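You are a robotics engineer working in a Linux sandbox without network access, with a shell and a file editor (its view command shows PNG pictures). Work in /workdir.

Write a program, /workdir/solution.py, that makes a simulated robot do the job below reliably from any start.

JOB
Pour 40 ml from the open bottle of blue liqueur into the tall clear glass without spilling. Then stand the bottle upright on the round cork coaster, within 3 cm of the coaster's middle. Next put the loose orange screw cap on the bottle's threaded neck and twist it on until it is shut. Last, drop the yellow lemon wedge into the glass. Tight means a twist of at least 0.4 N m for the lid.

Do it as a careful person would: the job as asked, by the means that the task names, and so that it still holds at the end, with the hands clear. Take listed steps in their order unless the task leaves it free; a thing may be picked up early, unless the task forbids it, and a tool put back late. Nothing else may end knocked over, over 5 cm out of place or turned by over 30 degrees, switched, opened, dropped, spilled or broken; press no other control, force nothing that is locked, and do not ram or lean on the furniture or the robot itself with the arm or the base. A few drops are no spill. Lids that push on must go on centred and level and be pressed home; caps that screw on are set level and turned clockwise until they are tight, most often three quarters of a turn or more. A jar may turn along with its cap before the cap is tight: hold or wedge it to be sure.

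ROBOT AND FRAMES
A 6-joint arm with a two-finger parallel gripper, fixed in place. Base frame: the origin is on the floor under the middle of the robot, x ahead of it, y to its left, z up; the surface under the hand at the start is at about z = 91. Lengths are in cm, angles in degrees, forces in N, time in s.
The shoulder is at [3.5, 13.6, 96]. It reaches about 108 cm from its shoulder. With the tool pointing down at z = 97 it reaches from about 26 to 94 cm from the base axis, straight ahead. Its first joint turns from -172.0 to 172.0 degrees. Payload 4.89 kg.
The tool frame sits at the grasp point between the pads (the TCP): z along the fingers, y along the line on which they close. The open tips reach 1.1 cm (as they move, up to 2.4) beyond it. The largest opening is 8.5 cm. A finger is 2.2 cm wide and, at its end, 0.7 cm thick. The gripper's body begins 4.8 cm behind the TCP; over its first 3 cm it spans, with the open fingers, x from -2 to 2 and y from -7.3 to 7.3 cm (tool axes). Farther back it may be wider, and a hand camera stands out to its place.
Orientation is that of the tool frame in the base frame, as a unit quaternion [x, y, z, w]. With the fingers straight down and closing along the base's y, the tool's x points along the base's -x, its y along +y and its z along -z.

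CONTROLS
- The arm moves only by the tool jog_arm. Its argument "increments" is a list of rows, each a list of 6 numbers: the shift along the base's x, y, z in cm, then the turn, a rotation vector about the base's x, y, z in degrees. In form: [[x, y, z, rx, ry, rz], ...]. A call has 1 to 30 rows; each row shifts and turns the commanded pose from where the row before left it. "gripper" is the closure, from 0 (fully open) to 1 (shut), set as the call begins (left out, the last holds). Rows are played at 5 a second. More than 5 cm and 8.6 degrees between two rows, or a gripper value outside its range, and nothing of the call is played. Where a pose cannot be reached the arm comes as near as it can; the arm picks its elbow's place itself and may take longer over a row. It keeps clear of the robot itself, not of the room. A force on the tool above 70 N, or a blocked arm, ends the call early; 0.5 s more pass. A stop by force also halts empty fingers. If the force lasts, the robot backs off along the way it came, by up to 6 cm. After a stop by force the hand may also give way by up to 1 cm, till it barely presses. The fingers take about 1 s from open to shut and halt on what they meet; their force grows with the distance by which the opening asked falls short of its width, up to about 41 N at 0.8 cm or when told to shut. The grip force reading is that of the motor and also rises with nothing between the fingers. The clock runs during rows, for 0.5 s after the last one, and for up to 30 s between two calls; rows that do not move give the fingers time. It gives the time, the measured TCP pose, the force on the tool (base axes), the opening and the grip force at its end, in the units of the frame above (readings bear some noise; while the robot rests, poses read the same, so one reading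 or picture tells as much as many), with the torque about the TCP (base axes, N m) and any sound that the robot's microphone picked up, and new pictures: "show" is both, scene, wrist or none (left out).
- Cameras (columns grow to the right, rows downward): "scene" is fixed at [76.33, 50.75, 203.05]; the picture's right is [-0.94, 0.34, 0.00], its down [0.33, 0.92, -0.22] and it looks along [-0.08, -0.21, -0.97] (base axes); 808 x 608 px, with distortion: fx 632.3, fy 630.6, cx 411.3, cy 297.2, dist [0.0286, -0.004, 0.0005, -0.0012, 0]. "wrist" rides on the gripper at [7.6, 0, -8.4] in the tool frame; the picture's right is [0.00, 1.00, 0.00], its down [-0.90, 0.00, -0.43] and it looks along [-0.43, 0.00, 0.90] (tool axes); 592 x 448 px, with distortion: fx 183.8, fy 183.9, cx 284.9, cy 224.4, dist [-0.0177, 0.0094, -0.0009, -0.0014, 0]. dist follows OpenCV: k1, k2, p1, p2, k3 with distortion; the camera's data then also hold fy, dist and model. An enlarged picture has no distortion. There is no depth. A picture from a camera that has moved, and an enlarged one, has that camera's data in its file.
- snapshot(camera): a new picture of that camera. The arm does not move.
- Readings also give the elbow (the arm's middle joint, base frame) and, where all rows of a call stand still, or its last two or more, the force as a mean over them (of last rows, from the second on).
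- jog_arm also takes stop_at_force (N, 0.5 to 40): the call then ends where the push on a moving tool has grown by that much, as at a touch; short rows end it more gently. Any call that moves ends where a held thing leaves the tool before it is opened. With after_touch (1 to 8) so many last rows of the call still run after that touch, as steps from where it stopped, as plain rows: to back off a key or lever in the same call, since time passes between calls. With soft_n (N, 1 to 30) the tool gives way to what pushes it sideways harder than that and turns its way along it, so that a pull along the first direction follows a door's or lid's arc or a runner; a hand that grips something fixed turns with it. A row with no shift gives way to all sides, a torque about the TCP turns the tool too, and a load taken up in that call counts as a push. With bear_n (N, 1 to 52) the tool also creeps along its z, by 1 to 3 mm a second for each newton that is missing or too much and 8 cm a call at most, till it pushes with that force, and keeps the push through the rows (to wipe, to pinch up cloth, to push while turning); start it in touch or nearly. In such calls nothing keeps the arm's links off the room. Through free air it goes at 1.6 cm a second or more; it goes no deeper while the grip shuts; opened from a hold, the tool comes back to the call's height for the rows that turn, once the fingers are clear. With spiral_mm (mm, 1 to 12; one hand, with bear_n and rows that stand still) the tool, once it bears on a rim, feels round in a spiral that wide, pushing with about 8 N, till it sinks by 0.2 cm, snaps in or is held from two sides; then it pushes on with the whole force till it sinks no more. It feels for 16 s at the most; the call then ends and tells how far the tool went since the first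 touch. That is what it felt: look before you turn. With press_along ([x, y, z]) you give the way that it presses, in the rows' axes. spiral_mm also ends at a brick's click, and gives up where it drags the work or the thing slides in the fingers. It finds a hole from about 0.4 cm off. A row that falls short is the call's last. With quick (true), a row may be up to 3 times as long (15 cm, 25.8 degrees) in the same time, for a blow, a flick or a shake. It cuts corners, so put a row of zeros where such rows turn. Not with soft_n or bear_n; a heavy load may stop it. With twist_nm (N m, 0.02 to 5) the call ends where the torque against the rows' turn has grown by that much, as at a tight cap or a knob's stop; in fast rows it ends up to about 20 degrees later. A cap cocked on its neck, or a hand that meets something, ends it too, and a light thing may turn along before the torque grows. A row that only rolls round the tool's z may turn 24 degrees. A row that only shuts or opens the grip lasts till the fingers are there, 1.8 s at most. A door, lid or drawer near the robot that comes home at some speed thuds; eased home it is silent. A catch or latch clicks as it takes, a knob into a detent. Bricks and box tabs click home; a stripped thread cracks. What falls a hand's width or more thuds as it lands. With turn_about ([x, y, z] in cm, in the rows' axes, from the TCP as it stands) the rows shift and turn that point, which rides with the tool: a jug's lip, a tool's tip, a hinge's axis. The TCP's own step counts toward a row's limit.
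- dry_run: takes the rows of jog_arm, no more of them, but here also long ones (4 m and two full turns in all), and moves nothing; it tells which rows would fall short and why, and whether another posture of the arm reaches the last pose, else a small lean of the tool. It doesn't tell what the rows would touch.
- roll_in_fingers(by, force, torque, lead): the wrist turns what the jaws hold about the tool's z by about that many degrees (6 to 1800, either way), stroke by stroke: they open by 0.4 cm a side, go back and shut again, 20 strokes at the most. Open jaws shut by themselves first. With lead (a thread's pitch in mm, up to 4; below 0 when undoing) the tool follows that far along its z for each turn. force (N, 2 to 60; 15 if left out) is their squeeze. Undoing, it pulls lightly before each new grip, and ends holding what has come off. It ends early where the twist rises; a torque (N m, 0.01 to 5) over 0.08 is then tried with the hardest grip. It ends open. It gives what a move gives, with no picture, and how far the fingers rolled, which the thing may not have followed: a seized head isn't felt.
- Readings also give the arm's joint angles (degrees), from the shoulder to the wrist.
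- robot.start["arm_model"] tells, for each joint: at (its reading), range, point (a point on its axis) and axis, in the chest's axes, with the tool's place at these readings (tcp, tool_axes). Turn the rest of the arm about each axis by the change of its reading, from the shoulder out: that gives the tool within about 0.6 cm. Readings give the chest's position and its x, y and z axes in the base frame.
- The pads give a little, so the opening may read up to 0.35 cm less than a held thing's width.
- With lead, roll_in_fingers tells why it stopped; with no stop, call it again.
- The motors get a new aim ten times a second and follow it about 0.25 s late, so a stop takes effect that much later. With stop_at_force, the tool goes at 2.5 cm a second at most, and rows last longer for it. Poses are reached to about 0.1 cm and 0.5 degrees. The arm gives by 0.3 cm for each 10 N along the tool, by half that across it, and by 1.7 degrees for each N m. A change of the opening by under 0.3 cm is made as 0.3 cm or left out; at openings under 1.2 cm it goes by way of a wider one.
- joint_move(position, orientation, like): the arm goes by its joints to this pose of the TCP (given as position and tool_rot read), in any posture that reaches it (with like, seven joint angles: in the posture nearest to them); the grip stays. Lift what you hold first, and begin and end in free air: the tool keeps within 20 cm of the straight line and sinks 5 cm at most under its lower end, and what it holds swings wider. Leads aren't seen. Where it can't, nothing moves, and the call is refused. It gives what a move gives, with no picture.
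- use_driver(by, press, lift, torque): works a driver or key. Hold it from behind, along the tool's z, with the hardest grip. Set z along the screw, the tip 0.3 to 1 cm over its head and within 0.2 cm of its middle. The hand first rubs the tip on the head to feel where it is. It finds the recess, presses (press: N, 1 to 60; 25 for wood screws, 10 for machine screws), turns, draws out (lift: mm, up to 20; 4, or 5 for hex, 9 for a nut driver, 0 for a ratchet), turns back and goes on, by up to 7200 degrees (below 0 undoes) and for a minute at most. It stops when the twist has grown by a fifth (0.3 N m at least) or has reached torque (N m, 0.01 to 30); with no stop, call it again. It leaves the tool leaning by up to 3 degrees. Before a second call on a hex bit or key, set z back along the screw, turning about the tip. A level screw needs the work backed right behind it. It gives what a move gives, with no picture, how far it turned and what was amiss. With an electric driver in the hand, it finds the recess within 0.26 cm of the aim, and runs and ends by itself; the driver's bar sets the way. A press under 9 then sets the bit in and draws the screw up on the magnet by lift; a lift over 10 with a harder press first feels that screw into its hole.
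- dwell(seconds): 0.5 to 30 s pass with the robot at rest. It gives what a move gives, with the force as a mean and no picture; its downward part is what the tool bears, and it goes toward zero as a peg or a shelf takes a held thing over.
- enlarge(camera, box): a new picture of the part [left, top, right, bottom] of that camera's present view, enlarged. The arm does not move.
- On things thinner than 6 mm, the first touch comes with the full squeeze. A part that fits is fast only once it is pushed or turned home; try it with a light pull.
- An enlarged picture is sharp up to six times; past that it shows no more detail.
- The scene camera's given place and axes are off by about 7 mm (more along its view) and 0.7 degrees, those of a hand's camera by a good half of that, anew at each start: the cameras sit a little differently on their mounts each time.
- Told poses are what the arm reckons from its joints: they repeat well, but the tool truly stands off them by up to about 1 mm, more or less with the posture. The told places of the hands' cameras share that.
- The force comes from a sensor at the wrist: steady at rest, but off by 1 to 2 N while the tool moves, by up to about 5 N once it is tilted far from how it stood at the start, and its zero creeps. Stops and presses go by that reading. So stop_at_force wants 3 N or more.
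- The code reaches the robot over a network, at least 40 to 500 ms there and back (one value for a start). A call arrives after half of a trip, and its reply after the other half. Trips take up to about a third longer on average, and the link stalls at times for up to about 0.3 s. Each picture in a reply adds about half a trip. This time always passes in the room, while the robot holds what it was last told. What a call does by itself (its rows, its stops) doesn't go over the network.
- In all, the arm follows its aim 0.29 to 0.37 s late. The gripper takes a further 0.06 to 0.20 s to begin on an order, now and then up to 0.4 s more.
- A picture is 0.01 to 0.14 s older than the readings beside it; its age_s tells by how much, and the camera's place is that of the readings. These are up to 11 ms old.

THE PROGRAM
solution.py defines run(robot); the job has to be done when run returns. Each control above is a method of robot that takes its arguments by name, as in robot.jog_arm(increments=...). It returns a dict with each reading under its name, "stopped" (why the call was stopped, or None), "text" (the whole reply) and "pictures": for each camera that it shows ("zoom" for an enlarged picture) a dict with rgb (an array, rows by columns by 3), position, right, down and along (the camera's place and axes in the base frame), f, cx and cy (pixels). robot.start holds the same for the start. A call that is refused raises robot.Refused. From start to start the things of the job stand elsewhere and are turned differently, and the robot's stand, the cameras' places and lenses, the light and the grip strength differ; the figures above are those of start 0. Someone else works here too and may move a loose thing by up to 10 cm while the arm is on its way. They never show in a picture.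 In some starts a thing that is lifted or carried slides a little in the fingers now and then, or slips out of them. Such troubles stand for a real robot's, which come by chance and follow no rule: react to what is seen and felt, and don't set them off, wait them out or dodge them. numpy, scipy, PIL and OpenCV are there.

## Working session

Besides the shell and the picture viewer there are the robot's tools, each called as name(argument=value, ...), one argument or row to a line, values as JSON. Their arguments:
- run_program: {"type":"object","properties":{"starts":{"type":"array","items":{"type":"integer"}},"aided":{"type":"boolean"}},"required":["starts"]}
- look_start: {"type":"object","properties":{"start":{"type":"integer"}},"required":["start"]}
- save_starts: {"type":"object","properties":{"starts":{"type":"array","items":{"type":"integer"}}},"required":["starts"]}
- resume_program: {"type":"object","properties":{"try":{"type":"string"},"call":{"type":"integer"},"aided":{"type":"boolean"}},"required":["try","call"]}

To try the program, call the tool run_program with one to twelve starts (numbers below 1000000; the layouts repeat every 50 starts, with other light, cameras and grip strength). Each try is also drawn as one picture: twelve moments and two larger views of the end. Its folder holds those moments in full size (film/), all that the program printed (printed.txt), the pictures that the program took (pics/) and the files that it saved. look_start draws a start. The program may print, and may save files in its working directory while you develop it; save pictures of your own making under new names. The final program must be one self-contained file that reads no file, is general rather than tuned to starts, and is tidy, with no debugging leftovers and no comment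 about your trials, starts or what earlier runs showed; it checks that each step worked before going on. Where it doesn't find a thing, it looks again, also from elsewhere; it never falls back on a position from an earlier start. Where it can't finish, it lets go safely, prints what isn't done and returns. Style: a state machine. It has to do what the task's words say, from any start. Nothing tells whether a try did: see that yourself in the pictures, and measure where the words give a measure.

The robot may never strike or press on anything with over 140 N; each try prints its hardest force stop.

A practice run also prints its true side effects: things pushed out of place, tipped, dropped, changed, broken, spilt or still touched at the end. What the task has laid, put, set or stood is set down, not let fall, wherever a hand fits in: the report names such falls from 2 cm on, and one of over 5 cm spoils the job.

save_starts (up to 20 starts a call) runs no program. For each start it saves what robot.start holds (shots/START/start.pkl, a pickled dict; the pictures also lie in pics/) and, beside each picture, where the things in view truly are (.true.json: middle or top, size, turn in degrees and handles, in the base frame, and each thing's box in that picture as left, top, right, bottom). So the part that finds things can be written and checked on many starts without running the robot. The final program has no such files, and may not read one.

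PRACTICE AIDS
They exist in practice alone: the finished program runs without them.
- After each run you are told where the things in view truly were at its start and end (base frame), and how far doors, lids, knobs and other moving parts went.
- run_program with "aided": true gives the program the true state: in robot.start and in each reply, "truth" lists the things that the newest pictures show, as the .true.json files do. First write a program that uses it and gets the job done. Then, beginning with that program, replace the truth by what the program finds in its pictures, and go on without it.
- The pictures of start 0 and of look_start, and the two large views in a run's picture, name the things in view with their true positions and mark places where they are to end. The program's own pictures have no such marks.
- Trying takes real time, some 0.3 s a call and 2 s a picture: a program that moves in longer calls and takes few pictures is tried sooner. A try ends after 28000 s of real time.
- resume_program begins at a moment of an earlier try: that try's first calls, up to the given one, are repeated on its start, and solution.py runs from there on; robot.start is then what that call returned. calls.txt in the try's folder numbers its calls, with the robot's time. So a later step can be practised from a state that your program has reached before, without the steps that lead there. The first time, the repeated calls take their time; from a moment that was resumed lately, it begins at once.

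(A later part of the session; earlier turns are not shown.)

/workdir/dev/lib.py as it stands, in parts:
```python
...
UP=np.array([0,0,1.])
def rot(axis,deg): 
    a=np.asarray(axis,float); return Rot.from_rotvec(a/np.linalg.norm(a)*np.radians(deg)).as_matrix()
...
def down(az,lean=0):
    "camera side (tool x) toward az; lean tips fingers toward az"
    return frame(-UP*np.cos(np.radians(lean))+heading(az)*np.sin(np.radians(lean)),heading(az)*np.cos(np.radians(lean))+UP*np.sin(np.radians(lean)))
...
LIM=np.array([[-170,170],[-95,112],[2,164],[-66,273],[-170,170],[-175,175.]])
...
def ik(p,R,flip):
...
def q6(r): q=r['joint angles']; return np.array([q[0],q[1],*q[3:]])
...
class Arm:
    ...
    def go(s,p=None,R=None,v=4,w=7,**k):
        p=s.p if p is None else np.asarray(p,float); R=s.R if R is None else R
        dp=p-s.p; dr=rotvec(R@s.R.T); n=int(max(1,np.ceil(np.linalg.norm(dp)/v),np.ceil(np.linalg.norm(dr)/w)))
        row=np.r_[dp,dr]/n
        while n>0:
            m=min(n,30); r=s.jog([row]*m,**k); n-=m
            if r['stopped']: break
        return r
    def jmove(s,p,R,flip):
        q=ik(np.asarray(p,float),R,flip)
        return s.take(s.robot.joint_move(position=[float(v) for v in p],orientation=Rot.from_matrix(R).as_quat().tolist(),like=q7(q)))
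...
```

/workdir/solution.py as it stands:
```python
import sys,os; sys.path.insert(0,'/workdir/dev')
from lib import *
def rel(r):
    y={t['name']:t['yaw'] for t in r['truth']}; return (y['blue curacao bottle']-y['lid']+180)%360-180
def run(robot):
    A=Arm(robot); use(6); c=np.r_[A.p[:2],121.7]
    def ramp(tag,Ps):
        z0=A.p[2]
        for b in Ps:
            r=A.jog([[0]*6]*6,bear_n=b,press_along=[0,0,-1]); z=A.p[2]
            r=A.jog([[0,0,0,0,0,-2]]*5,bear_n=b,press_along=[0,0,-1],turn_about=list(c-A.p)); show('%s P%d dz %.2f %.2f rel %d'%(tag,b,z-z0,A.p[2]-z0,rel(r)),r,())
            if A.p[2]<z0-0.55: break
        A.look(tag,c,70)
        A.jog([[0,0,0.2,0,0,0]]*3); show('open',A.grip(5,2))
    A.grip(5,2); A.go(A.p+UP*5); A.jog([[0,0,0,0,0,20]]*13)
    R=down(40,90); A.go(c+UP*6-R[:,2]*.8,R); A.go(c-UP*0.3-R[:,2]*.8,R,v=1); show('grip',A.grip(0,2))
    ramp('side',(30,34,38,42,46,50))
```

```bash
cd /workdir; python3 - <<'E'
s=open('dev/lib.py').read()
s=s.replace("""        row=np.r_[dp,dr]/n
""","""        row=np.r_[dp,dr]/n
        q=q6(s.r)
        for i in range(1,n+1):
            q2=ik(s.p+dp*i/n,Rot.from_rotvec(np.radians(dr*i/n)).as_matrix()@s.R,np.sign(q[4]))
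            assert q2 is not None and (q2>LIM[:,0]).all() and (q2<LIM[:,1]).all() and abs(q2-q).max()<60,('path',p,q,q2)
            q=q2
""")
open('dev/lib.py','w').write(s)
s=open('solution.py').read()
s=s.replace("[[0,0,0,0,0,20]]*13","[[0,0,0,0,0,20]]*6").replace("R=down(40,90);","R=down(40,90)@rot(UP,180);")
open('solution.py','w').write(s)
E
```

```text
(no output)
```

resume_program(
  try="runs/016_start6",
  call=32,
  aided=true,
)

```text
start 6: the program ran to its end; ended at 102 s after 17 calls; force stops 0; side effects: none; picture: runs/023_start6/film.png
truly, at the start (base frame, cm): blue curacao bottle middle [38.5, 51.3, 105.9], turned -42.0 degrees; tall glass middle [70.1, 29.0, 98.5], turned 133.0 degrees; coaster middle [54.8, 35.9, 91.3], turned -30.0 degrees; lemon wedge middle [81.5, 12.2, 91.9], turned 0.0 degrees
truly, at the end (base frame, cm): blue curacao bottle middle [54.7, 36.0, 106.5], turned -77.0 degrees; tall glass middle [70.1, 29.0, 98.5], turned 133.0 degrees; coaster middle [54.8, 35.9, 91.3], turned -34.0 degrees; lemon wedge middle [81.5, 12.2, 91.9], turned 0.0 degrees; lid middle [54.7, 36.0, 120.5], turned -28.0 degrees
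```

```bash
cd /workdir/runs/023_start6; cat log.txt | cut -c1-300
```

```text
grip 81.7 [54.3,35.41,121.4] q6 -0.3 F [-2.2,3.4,-0.8] T [0.08,-0.19,-0.43] 3.41 33.3   |blue [55.0,36.0,106.5] -61 0 |coas  -31 0 |lid [55.0,36.0,120.5] -4 0
side P30 dz -0.04 -0.08 rel -51 85.7 [54.06,35.52,121.32] q6 0.0 F [-1.1,1.6,27.7] T [0.23,-0.46,-0.18] 3.41 34.4  
side P34 dz -0.08 -0.16 rel -49 89.6 [53.92,35.64,121.24] q6 -0.1 F [-3.0,1.4,32.7] T [0.12,-0.51,-0.05] 3.41 33.7  
side P38 dz -0.17 -0.49 rel -49 93.6 [53.9,35.85,120.91] q6 -0.4 F [-1.9,1.7,36.0] T [-0.05,-0.6,-0.02] 3.44 33.6  
side P42 dz -0.50 -1.07 rel -48 97.5 [53.91,35.97,120.33] q6 -0.7 F [-1.7,1.8,38.4] T [-0.29,-0.54,-0.03] 3.41 33.5  
open 101.4 [53.99,36.04,120.33] q6 -0.8 F [-1.0,2.5,-0.5] T [-0.04,-0.14,-0.19] 4.99 0.1   |blue [54.7,36.0,106.5] -77 0 |coas  -34 0 |lid [54.7,36.0,120.5] -28 0
```

```bash
cd /workdir; ls; ls dev runs; cat dev/lib.py; cat solution.py
```

```text
dev
pics
runs
shots
solution.py
start0
dev:
__pycache__
lib.py
m.jpg
mont.py
o.jpg
sheet.py
sheet0.jpg
sheet1.jpg
sheet2.jpg
sheet3.jpg
sheet4.jpg
t1.py
t2.py
tab.py

runs:
002_start1
005_start0
006_start0
007_start0
008_start0
009_start0
010_start0
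011_start0
012_start0
013_start0
014_start0
015_start0
015_start1
015_start2
015_start3
015_start4
015_start5
015_start6
015_start7
016_start6
017_start6
018_start6
019_start6
020_start6
021_start6
022_start6
023_start6
import numpy as np, cv2, pickle, json
from scipy.spatial.transform import Rotation as Rot
np.set_printoptions(precision=2,suppress=True,linewidth=200)
UP=np.array([0,0,1.])
def rot(axis,deg): 
    a=np.asarray(axis,float); return Rot.from_rotvec(a/np.linalg.norm(a)*np.radians(deg)).as_matrix()
def rotvec(R): return np.degrees(Rot.from_matrix(R).as_rotvec())
def heading(az): return np.array([np.cos(np.radians(az)),np.sin(np.radians(az)),0.])
def frame(z,x):
    z=np.asarray(z,float);z=z/np.linalg.norm(z); x=np.asarray(x,float); x=x-z*(x@z); x/=np.linalg.norm(x)
    return np.column_stack([x,np.cross(z,x),z])
def side(az): return frame(heading(az),UP)
def down(az,lean=0):
    "camera side (tool x) toward az; lean tips fingers toward az"
    return frame(-UP*np.cos(np.radians(lean))+heading(az)*np.sin(np.radians(lean)),heading(az)*np.cos(np.radians(lean))+UP*np.sin(np.radians(lean)))
BASE=np.array([6,0,96.]);L1,L2,D4,D5,D6=42.5,39.2,13.4,10.,24.2
LIM=np.array([[-170,170],[-95,112],[2,164],[-66,273],[-170,170],[-175,175.]])
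def fk(q):
    R0=rot(UP,q[0]); s=np.radians
    el=BASE+R0@[L1*np.sin(s(q[1])),0,L1*np.cos(s(q[1]))]
    w1=el+R0@[L2*np.sin(s(q[1]+q[2])),0,L2*np.cos(s(q[1]+q[2]))]
    w2=w1+R0[:,1]*D4
    Ra=R0@rot([0,1,0],q[1]+q[2]-q[3]); w3=w2+Ra[:,0]*D5
    R=Ra@rot([-1,0,0],q[4]-90)@np.diag([-1,1,-1.])@rot(UP,q[5])
    return w3+R[:,2]*D6,R,(el,w1,w2,w3)
def ik(p,R,flip):
    w=p-R[:,2]*D6-BASE; r=np.hypot(w[0],w[1])
    if r<D4+1: return None
    q0=np.degrees(np.arctan2(w[1],w[0])-np.arcsin(D4/r)); R0=rot(UP,q0)
    z=R0.T@R[:,2]; w=R0.T@w
    q4=flip*np.degrees(np.arccos(np.clip(z[1],-1,1)))
    a=np.degrees(np.arctan2(-flip*z[0],-flip*z[2]))
    x,h=w[0]-D5*np.cos(np.radians(a)),w[2]+D5*np.sin(np.radians(a))
    c=(x*x+h*h-L1*L1-L2*L2)/(2*L1*L2)
    if abs(c)>1: return None
    q2=np.arccos(c); q1=np.arctan2(x,h)-np.arctan2(L2*np.sin(q2),L1+L2*np.cos(q2))
    q1,q2=np.degrees(q1),np.degrees(q2); q3=(q1+q2-a+76)%360-76
    M=(R0@rot([0,1,0],a)@rot([-1,0,0],q4-90)@np.diag([-1,1,-1.])).T@R
    return np.array([q0,q1,q2,q3,q4,np.degrees(np.arctan2(M[1,0],M[0,0]))])
def q7(q): return [float(v) for v in (q[0],q[1],0,*q[2:])]
def q6(r): q=r['joint angles']; return np.array([q[0],q[1],*q[3:]])
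def pose(r): return np.array(r['position'],float),Rot.from_quat(r['tool_rot']).as_matrix()
def project(c,P):
    d=np.asarray(P,float)-c['position']; z=d@c['along']; x=d@c['right']/z; y=d@c['down']/z
    if c.get('dist') is not None:
        k1,k2,p1,p2,k3=c['dist']; r2=x*x+y*y; g=1+r2*(k1+r2*(k2+r2*k3))
        x,y=x*g+2*p1*x*y+p2*(r2+2*x*x),y*g+p1*(r2+2*y*y)+2*p2*x*y
    return np.stack([c['cx']+c['f']*x,c['cy']+c.get('fy',c['f'])*y],-1)
def rays(c,uv):
    uv=np.asarray(uv,float); x0=(uv[...,0]-c['cx'])/c['f']; y0=(uv[...,1]-c['cy'])/c.get('fy',c['f']); x,y=x0,y0
    if c.get('dist') is not None:
        k1,k2,p1,p2,k3=c['dist']
        for _ in range(10):
            r2=x*x+y*y; g=1+r2*(k1+r2*(k2+r2*k3))
            x,y=(x0-2*p1*x*y-p2*(r2+2*x*x))/g,(y0-p1*(r2+2*y*y)-2*p2*x*y)/g
    return x[...,None]*c['right']+y[...,None]*c['down']+c['along']
def on_plane(c,uv,z):
    d=rays(c,uv); return c['position']+d*((z-c['position'][2])/d[...,2])[...,None]
def ortho(c,z,x0,x1,y0,y1,res):
    X,Y=np.meshgrid(np.arange(x0,x1,res),np.arange(y1,y0,-res))
    uv=project(c,np.stack([X,Y,np.full_like(X,z)],-1)).astype(np.float32)
    return cv2.remap(c['rgb'],uv[...,0],uv[...,1],cv2.INTER_LINEAR)
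def load(i): return pickle.load(open(f'/workdir/shots/{i}/start.pkl','rb'))
def truth(i):
    T={}
    for c in('scene','wrist'):
        for t in json.load(open(f'/workdir/shots/{i}/pics/000_{c}.true.json'))['things']: T.setdefault(t['name'],t)
    return T
class Arm:
    def __init__(s,robot): s.robot=robot; s.r=robot.start; s.p,s.R=pose(s.r); s.n=0
    def take(s,r): s.r=r; s.p,s.R=pose(r); return r
    def jog(s,rows,**k): return s.take(s.robot.jog_arm(increments=np.asarray(rows,float).tolist(),**k))
    def go(s,p=None,R=None,v=4,w=7,**k):
        p=s.p if p is None else np.asarray(p,float); R=s.R if R is None else R
        dp=p-s.p; dr=rotvec(R@s.R.T); n=int(max(1,np.ceil(np.linalg.norm(dp)/v),np.ceil(np.linalg.norm(dr)/w)))
        row=np.r_[dp,dr]/n
        q=q6(s.r)
        for i in range(1,n+1):
            q2=ik(s.p+dp*i/n,Rot.from_rotvec(np.radians(dr*i/n)).as_matrix()@s.R,np.sign(q[4]))
            assert q2 is not None and (q2>LIM[:,0]).all() and (q2<LIM[:,1]).all() and abs(q2-q).max()<60,('path',p,q,q2)
            q=q2
        while n>0:
            m=min(n,30); r=s.jog([row]*m,**k); n-=m
            if r['stopped']: break
        return r
    def jmove(s,p,R,flip):
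        q=ik(np.asarray(p,float),R,flip)
        return s.take(s.robot.joint_move(position=[float(v) for v in p],orientation=Rot.from_matrix(R).as_quat().tolist(),like=q7(q)))
    def grip(s,gap,n=1,**k): return s.jog([[0]*6]*n,gripper=float(np.clip(1-gap/8.5,0,1)),**k)
    def keep(s,name,r):
        d=dict(r); pickle.dump(d,open(name+'.pkl','wb')); return r
    def snap(s,cam,name): return s.keep(name,s.robot.snapshot(camera=cam))
    def zoom(s,cam,box,name): return s.keep(name,s.robot.enlarge(camera=cam,box=[float(b) for b in box]))
    def look(s,name,P,w=50,cam='wrist',full=False):
        c=s.camera(cam); u,v=project(c,P); H,W=c['rgb'].shape[:2]; hh=w*H/W
        u=np.clip(u,w,W-w); v=np.clip(v,hh,H-hh)
        if full: s.snap(cam,'w'+name)
        return s.zoom(cam,[u-w,v-hh,u+w,v+hh],'z'+name)
    def camera(s,cam):
        c=dict(START[cam])
        if cam=='wrist':
            c['position']=s.p+s.R@[7.6,0,-8.4]; c['right']=s.R[:,1]; c['down']=s.R@[-.9026,0,-.4305]; c['along']=s.R@[-.4305,0,.9026]
        return c
START={}
def use(i): START.update(load(i%50)['pictures'])
def pic(path):
    r=pickle.load(open(path,'rb')); return list(r['pictures'].values())[0]
def facing(c,P,w,z0,z1,res):
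    "picture resampled on the upright plane through P that faces the camera"
    d=np.asarray(P,float)-c['position']; d[2]=0; D=np.linalg.norm(d); d/=D; s=np.cross(d,UP)
    U,Z=np.meshgrid(np.arange(-w,w,res),np.arange(z1,z0,-res))
    uv=project(c,np.asarray(P,float)+U[...,None]*s+Z[...,None]*UP).astype(np.float32)
    return cv2.remap(c['rgb'],uv[...,0],uv[...,1],cv2.INTER_CUBIC),D,c['position'][2]-P[2]
def grid(im,w,z0,z1,res,step=1):
    im=im[:,:,::-1].copy()
    for z in np.arange(np.ceil(z0),z1,step):
        y=int(round((z1-z)/res)); cv2.line(im,(0,y),(25,y),(0,0,255),1); cv2.putText(im,'%g'%z,(27,y+4),0,0.4,(0,0,255),1)
    for u in np.arange(-int(w),w,step):
        x=int(round((u+w)/res)); cv2.line(im,(x,0),(x,15),(0,0,255),1)
    return im
def show(tag,r,names=('lid','blue curacao bottle','coaster')):
    std=('time','position','tool_rot','ft_force','wrist_torque','finger_gap','grasp_force','joint angles','elbow','chest','mean force','joints allow')
    s=' '.join(str(x) for x in (tag,r['time'],r['position'],'q6',r['joint angles'][6],'F',r['ft_force'],'T',r['wrist_torque'],r['finger_gap'],r['grasp_force'],(r['stopped'] or '')[:45],[l[:200] for l in r['text'].split('\n') if l and l!=r['stopped'] and not l.startswith(std)] or ''))
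    for t in r.get('truth',[]):
        if t['name'] in names: s+=' |%s %s %g %g'%(t['name'][:4],t['centre'] if t['name']!='coaster' else '',t['yaw'],t['tilt'])
    with open('log.txt','a') as f: f.write(s.replace(', ',',')+'\n')
    return r
import sys,os; sys.path.insert(0,'/workdir/dev')
from lib import *
def rel(r):
    y={t['name']:t['yaw'] for t in r['truth']}; return (y['blue curacao bottle']-y['lid']+180)%360-180
def run(robot):
    A=Arm(robot); use(6); c=np.r_[A.p[:2],121.7]
    def ramp(tag,Ps):
        z0=A.p[2]
        for b in Ps:
            r=A.jog([[0]*6]*6,bear_n=b,press_along=[0,0,-1]); z=A.p[2]
            r=A.jog([[0,0,0,0,0,-2]]*5,bear_n=b,press_along=[0,0,-1],turn_about=list(c-A.p)); show('%s P%d dz %.2f %.2f rel %d'%(tag,b,z-z0,A.p[2]-z0,rel(r)),r,())
            if A.p[2]<z0-0.55: break
        A.look(tag,c,70)
        A.jog([[0,0,0.2,0,0,0]]*3); show('open',A.grip(5,2))
    A.grip(5,2); A.go(A.p+UP*5); A.jog([[0,0,0,0,0,20]]*6)
    R=down(40,90)@rot(UP,180); A.go(c+UP*6-R[:,2]*.8,R); A.go(c-UP*0.3-R[:,2]*.8,R,v=1); show('grip',A.grip(0,2))
    ramp('side',(30,34,38,42,46,50))
```

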